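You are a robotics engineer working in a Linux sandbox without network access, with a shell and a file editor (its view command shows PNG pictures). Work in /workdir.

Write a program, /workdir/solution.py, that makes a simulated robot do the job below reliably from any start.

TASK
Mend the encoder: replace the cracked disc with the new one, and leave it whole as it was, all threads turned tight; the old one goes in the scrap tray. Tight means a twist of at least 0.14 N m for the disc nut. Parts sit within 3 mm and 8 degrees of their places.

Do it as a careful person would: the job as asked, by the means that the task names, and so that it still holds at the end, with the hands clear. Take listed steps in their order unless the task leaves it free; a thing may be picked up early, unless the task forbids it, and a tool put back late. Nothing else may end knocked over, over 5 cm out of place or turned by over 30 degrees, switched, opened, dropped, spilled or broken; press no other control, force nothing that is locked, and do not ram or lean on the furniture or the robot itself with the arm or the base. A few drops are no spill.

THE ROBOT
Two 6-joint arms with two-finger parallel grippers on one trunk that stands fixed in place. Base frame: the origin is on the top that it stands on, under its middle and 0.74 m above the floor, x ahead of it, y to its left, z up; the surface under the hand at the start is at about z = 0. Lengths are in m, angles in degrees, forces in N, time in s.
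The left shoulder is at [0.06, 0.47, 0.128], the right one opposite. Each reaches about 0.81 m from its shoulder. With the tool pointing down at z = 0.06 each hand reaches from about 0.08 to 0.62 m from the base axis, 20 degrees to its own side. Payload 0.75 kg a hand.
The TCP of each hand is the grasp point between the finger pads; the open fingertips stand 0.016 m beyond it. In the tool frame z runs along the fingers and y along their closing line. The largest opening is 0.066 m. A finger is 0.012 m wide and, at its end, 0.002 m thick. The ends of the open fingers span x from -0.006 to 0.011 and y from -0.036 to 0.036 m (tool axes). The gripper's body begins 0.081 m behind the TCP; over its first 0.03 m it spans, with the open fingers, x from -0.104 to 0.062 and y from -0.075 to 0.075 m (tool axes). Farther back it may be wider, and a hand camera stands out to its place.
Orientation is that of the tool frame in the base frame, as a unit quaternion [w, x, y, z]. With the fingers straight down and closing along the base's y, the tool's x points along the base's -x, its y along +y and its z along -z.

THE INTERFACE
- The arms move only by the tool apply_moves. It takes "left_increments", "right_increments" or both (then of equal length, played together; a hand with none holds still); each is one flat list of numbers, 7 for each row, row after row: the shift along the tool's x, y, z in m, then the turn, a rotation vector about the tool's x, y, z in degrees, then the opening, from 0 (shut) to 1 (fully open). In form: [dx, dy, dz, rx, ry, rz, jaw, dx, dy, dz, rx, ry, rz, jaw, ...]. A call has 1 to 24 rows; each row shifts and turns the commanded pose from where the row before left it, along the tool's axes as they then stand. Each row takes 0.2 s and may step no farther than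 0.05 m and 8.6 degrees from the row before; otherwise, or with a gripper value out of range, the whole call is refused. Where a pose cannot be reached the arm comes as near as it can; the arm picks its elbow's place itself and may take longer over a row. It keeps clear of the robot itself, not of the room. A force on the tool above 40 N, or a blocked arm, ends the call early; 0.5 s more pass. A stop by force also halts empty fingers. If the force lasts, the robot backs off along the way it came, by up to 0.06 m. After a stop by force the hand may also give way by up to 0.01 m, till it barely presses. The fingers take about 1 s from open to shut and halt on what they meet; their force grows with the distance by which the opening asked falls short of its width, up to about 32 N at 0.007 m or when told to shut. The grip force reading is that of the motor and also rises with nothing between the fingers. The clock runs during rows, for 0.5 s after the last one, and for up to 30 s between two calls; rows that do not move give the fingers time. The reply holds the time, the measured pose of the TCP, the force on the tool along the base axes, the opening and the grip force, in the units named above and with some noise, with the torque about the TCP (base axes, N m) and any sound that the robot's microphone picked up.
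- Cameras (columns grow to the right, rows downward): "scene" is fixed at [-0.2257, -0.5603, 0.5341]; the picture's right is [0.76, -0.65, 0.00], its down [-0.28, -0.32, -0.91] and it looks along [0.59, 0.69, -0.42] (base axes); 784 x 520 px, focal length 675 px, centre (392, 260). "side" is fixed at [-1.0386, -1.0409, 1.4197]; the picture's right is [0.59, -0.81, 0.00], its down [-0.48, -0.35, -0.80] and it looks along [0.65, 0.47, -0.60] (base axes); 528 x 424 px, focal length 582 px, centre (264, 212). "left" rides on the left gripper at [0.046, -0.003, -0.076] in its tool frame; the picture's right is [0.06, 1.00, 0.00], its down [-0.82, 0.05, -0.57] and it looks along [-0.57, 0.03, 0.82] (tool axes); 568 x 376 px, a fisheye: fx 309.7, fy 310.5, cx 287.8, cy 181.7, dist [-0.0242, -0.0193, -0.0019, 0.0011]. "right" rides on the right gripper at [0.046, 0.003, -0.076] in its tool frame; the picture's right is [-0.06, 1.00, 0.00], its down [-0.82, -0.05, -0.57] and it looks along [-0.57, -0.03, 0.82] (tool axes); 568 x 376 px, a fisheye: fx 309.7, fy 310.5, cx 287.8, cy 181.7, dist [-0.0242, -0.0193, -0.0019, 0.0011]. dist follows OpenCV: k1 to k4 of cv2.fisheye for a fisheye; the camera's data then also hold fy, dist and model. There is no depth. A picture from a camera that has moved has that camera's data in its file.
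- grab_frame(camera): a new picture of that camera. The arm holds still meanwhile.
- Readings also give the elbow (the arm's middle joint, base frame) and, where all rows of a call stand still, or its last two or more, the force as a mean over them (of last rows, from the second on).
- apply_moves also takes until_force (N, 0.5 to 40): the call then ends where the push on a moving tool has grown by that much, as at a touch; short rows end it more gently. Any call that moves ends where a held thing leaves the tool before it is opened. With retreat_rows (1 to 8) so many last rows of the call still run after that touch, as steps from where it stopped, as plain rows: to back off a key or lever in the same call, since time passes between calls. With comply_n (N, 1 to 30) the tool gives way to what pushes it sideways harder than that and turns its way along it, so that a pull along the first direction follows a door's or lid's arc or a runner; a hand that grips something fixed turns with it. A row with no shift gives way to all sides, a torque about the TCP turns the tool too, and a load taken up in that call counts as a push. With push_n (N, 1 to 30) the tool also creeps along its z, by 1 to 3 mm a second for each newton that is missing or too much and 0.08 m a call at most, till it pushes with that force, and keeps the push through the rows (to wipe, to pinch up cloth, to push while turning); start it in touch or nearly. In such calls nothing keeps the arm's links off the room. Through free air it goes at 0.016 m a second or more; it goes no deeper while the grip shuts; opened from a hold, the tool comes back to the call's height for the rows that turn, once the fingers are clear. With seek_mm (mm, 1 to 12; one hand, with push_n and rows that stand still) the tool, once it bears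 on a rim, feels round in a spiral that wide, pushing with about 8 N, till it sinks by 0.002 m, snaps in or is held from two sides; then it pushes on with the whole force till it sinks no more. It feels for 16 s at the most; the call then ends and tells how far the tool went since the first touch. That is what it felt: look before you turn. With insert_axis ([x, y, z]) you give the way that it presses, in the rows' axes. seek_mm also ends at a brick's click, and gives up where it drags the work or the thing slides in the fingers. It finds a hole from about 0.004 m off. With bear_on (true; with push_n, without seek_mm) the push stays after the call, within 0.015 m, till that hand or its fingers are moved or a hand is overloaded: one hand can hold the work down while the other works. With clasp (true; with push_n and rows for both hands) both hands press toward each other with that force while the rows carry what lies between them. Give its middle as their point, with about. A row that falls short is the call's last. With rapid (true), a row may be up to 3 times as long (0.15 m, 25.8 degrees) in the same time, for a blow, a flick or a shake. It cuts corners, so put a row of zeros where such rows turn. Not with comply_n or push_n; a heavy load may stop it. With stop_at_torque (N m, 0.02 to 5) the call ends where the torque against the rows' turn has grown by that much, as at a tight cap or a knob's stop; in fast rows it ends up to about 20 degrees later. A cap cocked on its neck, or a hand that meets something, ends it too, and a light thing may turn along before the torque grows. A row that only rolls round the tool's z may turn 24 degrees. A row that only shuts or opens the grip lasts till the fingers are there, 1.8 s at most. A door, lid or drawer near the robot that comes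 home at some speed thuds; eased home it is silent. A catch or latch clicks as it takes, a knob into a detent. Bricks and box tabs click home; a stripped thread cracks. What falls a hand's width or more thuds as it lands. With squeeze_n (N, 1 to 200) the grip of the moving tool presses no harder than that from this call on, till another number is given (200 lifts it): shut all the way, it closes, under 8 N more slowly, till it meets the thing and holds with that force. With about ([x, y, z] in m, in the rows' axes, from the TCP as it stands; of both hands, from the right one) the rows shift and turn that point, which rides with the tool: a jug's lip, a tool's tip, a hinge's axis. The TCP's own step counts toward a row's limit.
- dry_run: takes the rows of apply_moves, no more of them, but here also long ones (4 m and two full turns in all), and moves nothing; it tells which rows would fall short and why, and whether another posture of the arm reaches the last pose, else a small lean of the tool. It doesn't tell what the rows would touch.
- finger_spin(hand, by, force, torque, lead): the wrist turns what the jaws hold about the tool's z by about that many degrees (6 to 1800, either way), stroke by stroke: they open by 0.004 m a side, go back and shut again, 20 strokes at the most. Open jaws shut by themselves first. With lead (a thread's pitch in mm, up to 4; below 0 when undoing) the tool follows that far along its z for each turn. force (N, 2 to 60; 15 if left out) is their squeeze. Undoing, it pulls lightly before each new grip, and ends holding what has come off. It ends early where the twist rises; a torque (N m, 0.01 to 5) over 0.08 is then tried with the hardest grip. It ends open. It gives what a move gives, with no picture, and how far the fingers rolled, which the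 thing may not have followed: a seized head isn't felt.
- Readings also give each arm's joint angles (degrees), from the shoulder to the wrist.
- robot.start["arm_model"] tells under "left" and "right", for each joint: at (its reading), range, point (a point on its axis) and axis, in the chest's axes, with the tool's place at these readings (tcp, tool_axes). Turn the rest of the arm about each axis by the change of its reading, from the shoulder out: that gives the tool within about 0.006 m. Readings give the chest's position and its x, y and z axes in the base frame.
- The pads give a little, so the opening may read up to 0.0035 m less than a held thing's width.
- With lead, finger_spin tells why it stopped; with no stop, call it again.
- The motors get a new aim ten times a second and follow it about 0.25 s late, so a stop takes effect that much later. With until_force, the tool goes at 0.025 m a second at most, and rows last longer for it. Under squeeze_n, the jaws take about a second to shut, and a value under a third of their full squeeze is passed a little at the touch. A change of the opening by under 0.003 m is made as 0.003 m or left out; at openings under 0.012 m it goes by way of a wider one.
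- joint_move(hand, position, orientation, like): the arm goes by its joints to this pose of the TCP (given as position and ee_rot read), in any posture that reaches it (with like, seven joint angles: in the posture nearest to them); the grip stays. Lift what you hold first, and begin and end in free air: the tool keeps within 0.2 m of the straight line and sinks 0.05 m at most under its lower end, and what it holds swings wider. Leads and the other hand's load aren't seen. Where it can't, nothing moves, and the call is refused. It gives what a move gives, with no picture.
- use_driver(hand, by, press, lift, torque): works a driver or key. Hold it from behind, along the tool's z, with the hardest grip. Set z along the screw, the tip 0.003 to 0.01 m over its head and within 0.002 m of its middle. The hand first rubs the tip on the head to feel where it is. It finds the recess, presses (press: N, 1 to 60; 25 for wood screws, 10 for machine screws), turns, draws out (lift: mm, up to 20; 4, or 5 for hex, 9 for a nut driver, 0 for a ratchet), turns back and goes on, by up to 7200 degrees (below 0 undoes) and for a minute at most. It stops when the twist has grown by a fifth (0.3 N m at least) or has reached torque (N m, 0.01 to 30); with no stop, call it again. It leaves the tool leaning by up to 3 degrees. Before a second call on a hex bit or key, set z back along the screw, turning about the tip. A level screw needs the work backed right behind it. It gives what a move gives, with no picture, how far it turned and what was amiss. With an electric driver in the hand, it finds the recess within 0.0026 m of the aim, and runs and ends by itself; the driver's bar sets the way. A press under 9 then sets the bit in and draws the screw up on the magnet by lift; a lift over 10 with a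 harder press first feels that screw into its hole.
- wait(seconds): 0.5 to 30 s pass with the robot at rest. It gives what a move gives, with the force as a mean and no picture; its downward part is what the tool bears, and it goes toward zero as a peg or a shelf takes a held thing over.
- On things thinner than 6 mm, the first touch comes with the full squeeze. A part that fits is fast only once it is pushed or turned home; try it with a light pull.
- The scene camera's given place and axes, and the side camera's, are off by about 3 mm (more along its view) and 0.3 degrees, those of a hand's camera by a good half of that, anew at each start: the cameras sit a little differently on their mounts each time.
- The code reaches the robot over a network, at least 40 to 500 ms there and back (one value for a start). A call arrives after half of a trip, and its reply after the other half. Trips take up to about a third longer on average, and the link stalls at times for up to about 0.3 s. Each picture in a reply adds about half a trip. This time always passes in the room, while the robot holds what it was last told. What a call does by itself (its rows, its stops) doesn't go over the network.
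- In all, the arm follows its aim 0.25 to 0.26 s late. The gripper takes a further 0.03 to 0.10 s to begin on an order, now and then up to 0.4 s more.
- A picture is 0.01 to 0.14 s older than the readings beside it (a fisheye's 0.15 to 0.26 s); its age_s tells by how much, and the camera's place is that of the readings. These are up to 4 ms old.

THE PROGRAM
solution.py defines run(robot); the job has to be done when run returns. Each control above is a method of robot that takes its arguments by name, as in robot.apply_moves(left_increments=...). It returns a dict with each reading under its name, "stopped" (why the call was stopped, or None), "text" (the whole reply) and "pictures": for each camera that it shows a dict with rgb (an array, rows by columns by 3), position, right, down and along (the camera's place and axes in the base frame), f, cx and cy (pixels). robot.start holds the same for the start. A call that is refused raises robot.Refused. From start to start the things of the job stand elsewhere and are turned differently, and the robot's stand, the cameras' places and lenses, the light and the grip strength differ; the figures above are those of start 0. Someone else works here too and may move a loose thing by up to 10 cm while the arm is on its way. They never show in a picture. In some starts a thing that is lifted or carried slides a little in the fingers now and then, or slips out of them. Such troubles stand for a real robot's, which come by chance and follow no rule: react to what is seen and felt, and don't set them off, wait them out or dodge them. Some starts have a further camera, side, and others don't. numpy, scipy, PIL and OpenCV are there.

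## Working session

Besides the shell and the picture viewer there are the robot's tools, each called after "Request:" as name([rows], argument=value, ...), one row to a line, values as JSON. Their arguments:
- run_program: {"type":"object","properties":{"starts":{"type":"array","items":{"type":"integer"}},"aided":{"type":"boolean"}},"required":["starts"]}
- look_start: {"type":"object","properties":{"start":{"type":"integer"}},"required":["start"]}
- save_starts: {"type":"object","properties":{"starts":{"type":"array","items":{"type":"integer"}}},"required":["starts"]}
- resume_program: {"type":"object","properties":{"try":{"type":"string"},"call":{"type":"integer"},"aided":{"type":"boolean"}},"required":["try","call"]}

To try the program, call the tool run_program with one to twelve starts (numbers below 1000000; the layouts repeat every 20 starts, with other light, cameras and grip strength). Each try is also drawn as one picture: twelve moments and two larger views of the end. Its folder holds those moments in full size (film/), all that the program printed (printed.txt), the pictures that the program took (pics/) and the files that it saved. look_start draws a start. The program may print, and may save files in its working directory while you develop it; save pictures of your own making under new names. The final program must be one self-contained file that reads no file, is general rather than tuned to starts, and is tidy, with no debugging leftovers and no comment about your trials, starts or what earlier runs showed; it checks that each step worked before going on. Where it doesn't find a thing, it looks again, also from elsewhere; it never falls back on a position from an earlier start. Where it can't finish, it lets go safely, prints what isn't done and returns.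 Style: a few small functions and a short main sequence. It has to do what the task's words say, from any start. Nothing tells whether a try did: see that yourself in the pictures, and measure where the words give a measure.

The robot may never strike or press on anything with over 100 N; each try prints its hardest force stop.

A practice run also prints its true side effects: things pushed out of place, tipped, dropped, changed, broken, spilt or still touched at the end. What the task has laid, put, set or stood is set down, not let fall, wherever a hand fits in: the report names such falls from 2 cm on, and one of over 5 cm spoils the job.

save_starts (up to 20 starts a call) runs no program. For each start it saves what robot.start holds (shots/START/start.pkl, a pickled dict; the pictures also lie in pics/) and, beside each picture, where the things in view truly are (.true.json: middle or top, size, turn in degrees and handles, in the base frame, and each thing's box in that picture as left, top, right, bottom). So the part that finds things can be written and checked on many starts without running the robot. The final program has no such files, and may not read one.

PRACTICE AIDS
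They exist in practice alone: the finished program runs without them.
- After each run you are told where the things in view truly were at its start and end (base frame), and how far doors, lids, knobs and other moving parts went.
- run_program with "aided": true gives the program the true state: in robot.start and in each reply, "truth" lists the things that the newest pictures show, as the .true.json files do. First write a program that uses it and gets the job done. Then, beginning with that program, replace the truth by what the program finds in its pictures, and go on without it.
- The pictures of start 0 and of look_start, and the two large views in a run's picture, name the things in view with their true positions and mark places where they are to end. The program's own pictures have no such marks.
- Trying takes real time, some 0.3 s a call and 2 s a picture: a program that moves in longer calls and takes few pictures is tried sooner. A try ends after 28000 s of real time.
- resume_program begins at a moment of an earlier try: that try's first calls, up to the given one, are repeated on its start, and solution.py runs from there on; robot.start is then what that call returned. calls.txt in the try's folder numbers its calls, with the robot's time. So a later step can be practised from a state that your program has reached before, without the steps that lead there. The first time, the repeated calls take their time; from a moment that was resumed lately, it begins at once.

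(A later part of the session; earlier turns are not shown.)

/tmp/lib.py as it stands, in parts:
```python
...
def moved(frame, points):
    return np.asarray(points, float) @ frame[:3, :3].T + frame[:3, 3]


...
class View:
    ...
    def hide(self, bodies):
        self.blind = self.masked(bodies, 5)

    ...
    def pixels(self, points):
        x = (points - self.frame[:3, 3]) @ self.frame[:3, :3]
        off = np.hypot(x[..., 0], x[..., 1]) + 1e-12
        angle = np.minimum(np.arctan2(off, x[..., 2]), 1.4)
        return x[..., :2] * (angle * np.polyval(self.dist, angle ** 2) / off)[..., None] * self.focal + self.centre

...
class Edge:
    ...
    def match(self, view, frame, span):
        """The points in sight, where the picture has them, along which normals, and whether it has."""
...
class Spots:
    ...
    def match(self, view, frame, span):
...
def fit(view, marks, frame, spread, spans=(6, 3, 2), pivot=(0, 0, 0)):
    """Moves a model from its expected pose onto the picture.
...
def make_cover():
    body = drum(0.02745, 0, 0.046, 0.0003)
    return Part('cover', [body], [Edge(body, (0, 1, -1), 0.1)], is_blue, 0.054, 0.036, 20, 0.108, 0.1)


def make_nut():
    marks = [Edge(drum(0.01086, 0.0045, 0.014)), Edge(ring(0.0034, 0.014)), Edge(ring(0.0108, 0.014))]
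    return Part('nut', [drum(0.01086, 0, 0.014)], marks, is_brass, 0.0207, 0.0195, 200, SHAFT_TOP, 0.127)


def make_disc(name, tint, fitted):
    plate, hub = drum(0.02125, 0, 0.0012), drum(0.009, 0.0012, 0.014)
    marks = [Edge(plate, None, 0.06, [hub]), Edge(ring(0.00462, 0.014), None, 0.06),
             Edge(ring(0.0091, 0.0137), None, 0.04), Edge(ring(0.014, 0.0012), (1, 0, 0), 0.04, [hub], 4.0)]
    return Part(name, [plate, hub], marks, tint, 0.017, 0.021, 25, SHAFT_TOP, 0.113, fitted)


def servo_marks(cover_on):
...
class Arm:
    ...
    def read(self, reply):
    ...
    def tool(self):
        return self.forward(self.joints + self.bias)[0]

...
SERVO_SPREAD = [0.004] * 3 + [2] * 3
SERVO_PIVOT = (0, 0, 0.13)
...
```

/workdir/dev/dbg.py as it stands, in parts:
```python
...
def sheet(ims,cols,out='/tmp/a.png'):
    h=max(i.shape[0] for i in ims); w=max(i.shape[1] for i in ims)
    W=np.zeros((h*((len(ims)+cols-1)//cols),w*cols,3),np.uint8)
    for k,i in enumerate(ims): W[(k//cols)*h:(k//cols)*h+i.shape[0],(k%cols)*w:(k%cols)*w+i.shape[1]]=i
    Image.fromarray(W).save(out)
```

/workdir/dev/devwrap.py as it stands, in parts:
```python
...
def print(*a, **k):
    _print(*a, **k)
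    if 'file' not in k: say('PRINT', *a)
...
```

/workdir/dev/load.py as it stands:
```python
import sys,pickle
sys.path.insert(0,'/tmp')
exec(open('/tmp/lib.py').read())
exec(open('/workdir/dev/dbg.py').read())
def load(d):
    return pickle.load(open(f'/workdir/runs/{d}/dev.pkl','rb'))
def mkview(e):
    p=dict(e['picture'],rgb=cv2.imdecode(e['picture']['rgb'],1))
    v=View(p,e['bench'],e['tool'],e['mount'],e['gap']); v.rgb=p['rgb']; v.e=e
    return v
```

View /tmp/b.png

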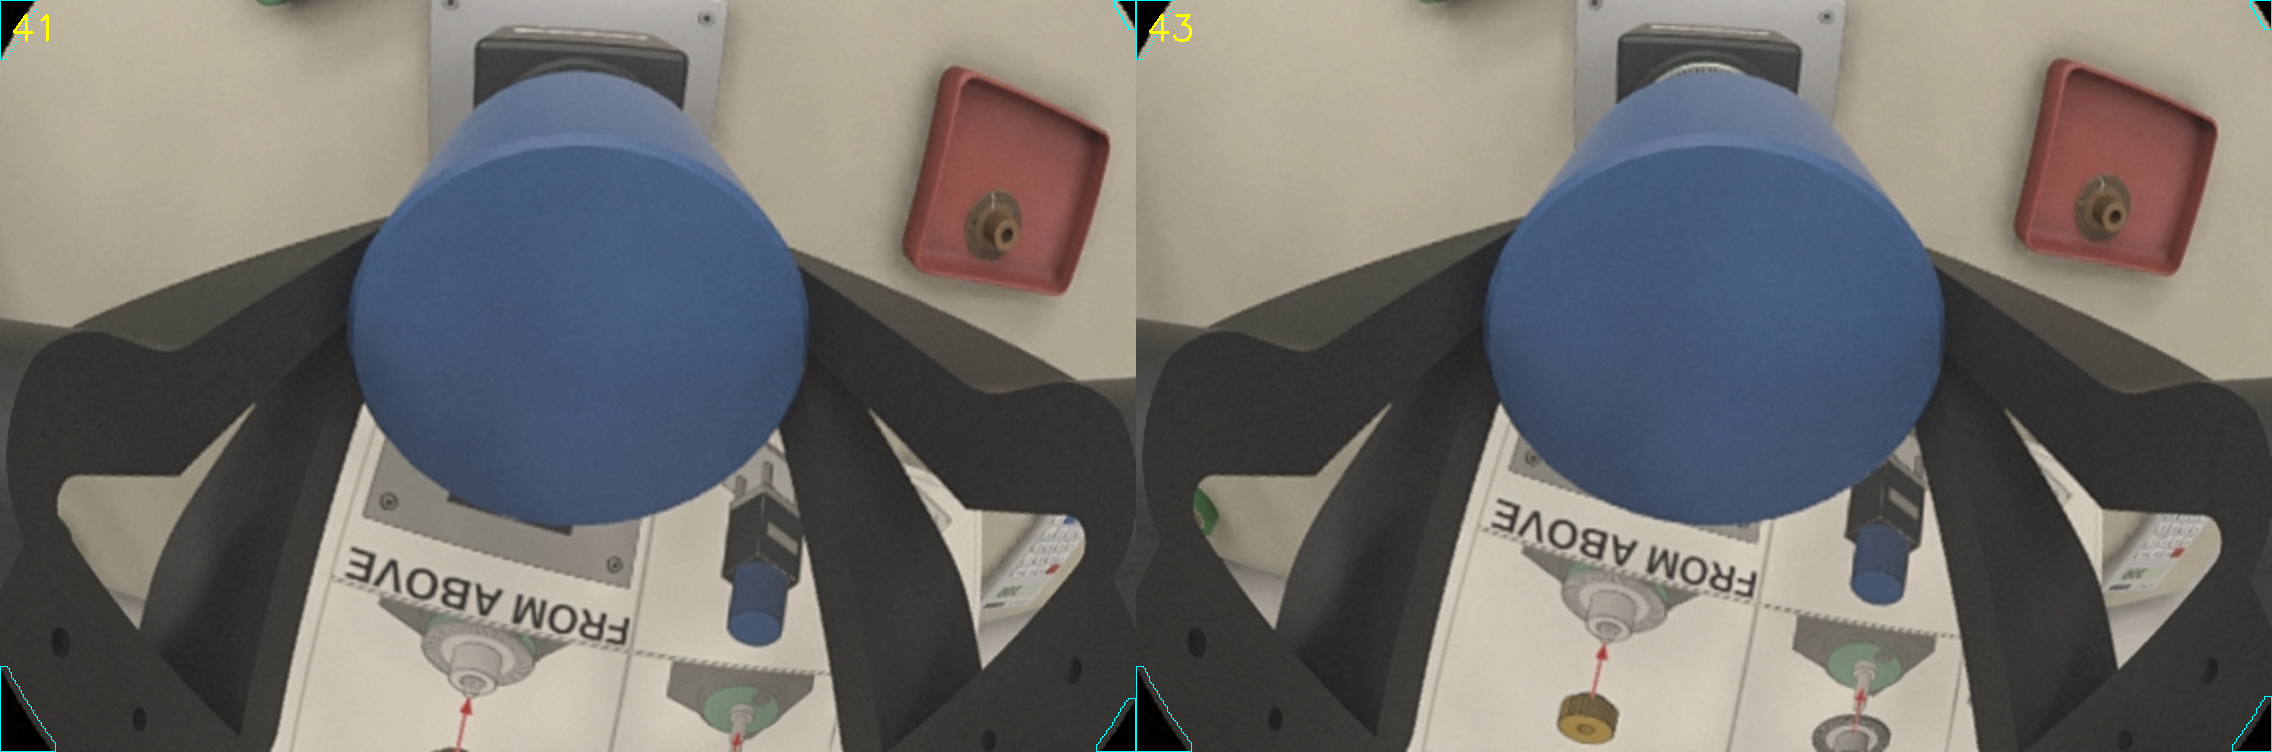

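View /tmp/a.png

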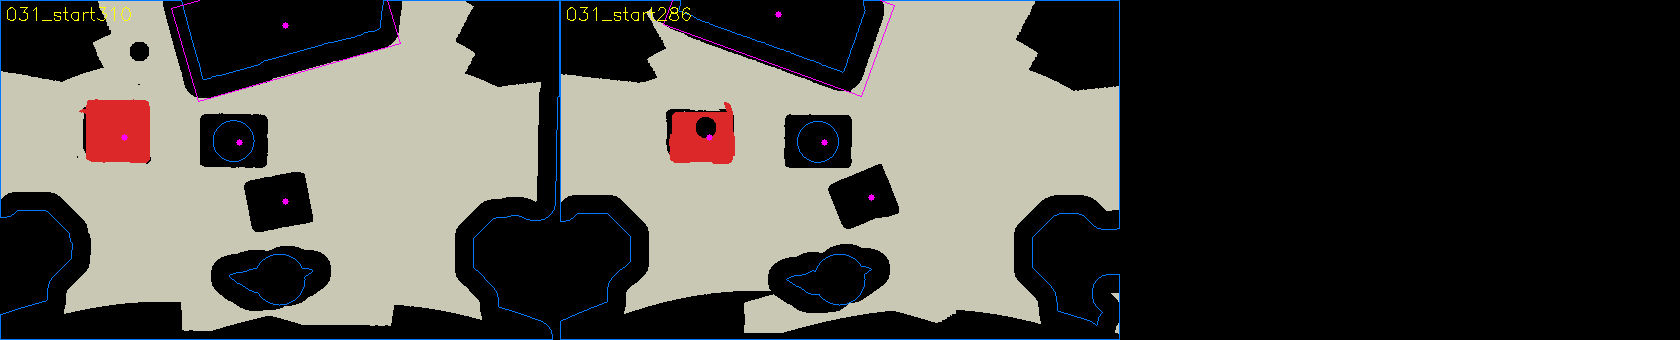

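View /workdir/runs/031_start310/film.png

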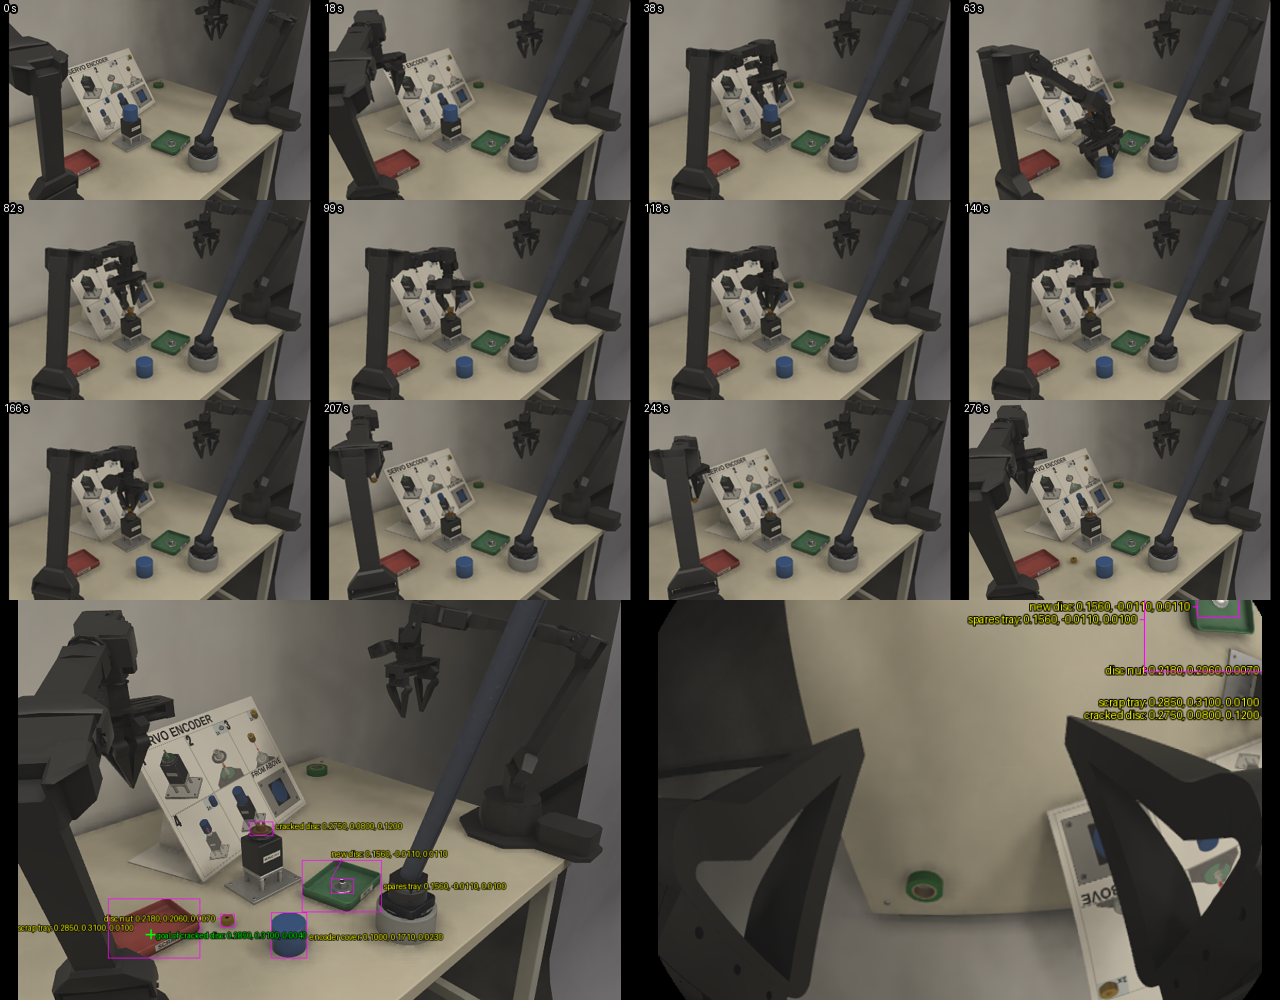

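```bash
cd /workdir/dev; cat dbg.py; cat stest.py; cat > fixview.py <<'E'
exec(open('/workdir/dev/load.py').read())
def say(*a): print(*a)
parts={p.name:p for p in (make_cover(),make_nut(),make_disc('cracked disc',0,0),make_disc('new disc',0,0))}
ims=[]
for arg in sys.argv[1:]:
    run,k=arg.split(':'); k=int(k); D=load(run); e=D['views'][k]; st=D['states'][min(e['call'],max(D['states']))]; v=mkview(e); v.number=k; servo=st['servo']; on=st['things']['cover'][1]
    if e['held']: v.hide([moved(v.tool@e['in_hand'],b) for b in parts[e['held']].bodies])
    marks=servo_marks(on)
    F,ag=fit(v,marks,servo,SERVO_SPREAD,(8,5,3,2),SERVO_PIVOT); print(ag)
    im=cv2.resize(v.rgb,None,fx=4,fy=4,interpolation=cv2.INTER_CUBIC)
    for m in marks:
        P,T,N,S=m.match(v,F,2); px=v.pixels(P); miss=np.sum((px-T)*N,axis=1)
        for p,s,d in zip(px,S,miss): cv2.circle(im,tuple(np.int32((p+.5)*4)),2,(0,255,0) if s and abs(d)<1.2 else (255,0,0) if s else (255,255,0),-1)
    c=np.int32(v.pixels(moved(servo,[(0,0,.05)]))[0]*4); x0=max(0,c[0]-400); y0=max(0,c[1]-250)
    ims.append(np.ascontiguousarray(im[y0:y0+500,x0:x0+800]))
sheet(ims,2)
E
python3 fixview.py 031_start286:41 031_start286:43 031_start243:42 031_start243:43
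```

```text
from PIL import Image
import pickle
np.set_printoptions(suppress=True,precision=2,linewidth=220)
def overlay(rgb,v,items,sc=3,gamma=0.8):
    im=cv2.resize((255*(rgb/255.)**gamma).astype(np.uint8),None,fx=sc,fy=sc,interpolation=cv2.INTER_CUBIC)
    for marks,F in items:
        for m in marks:
            if isinstance(m,Spots): px=v.pixels(moved(F,m.points))
            else: px=m.visible(v,F)[1]
            for p in px: cv2.circle(im,tuple(np.round(((p+.5)*sc-.5)*16).astype(int).tolist()),14,(255,0,0),-1,cv2.LINE_AA,4)
    cs,_=cv2.findContours(cv2.resize(v.blind,None,fx=sc,fy=sc,interpolation=cv2.INTER_NEAREST),cv2.RETR_LIST,cv2.CHAIN_APPROX_NONE); cv2.drawContours(im,cs,-1,(0,255,255),1)
    return im
def sheet(ims,cols,out='/tmp/a.png'):
    h=max(i.shape[0] for i in ims); w=max(i.shape[1] for i in ims)
    W=np.zeros((h*((len(ims)+cols-1)//cols),w*cols,3),np.uint8)
    for k,i in enumerate(ims): W[(k//cols)*h:(k//cols)*h+i.shape[0],(k%cols)*w:(k%cols)*w+i.shape[1]]=i
    Image.fromarray(W).save(out)
exec(open('/workdir/dev/load.py').read())
import glob,os,time
from multiprocessing import Pool
LOG=[]
def say(*a): LOG.append(a)
def note(*a): pass
parts={p.name:p for p in (make_cover(),make_nut(),make_disc('cracked disc',0,0),make_disc('new disc',0,0))}
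def one(run):
    D=load(run); rng=np.random.default_rng(1); out=[]
    for n,name,F,tool in D['notes']:
        if not name.startswith('servo'): continue
        on=name!='servo'; e=D['views'][n]; res=[]
        for k in range(4):
            v=mkview(e); v.number=n
            T=tool if k==0 else about(tool[:3,3],np.r_[rng.normal(0,.005,3),rng.normal(0,1.5,3)])@tool
            v.set_tool(T)
            if e['held']: v.hide([moved(T@e['in_hand'],b) for b in parts[e['held']].bodies])
            top=servo_marks(on)[-1 if on else 0]
            sh,_=search(v,[top],F,shifts(0.02,0.002,(-0.008,0,0.008)),3)
            seen=fit_servo(v,[F,sh],on)
            if seen is None: res.append('  None '+str(LOG[-1][2])); continue
            T2=F@np.linalg.inv(seen)@T
            d=(moved(T2,TIPS)-moved(tool,TIPS))*1000; a=np.linalg.norm(turn_of(T2@np.linalg.inv(tool)))
            res.append(f'{np.linalg.norm(d[:2]):.1f}/{d[2]:+.1f}/{a:.1f}'+('!!'+str(LOG[-1][2]) if np.linalg.norm(d)>1 or a>1 else ''))
        out.append(f'{run} {n} {name} {e["held"]} '+'  '.join(res))
    return out
t=time.time()
runs=sys.argv[1:]
with Pool(4) as P:
    for o in P.map(one,runs): print('\n'.join(l for l in o if '!!' in l or 'None [' in l)); print(len(o),'views')
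print(time.time()-t)
[np.float64(0.6470588235294118), np.float64(0.8409090909090909), np.float64(0.5)]
[np.float64(0.4666666666666667), np.float64(1.0), np.float64(0.5)]
[np.float64(0.7169811320754716), np.float64(1.0), np.float64(0.5)]
[np.float64(1.0), np.float64(1.0), np.float64(1.0)]
```

View /tmp/a.png

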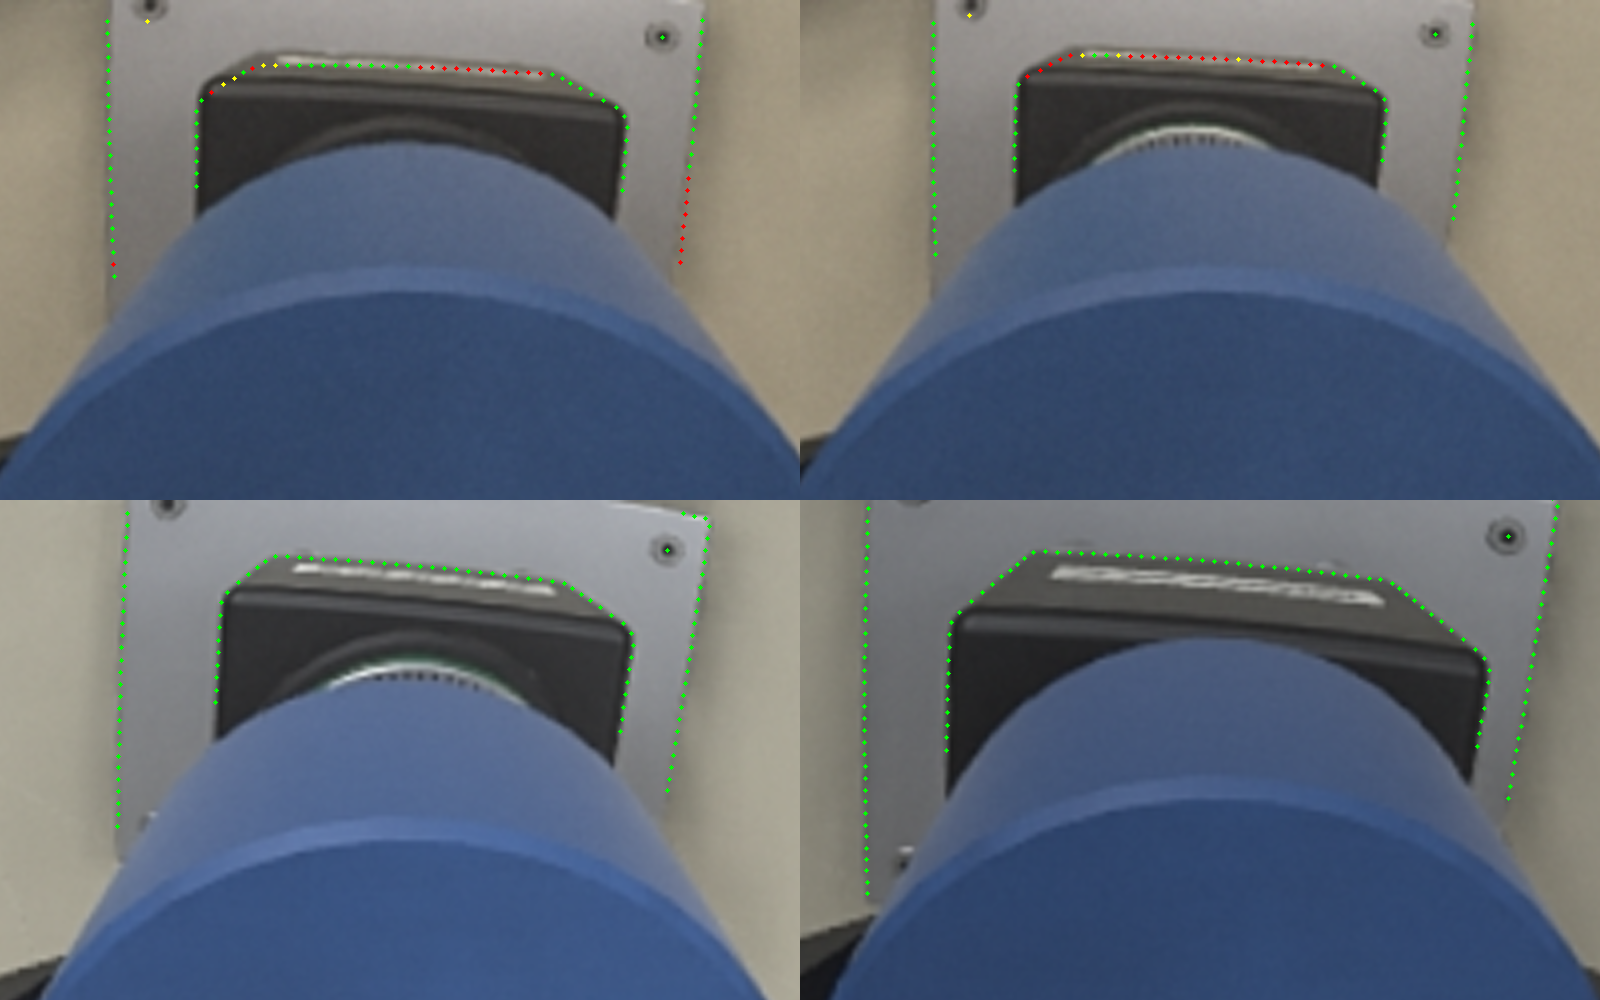

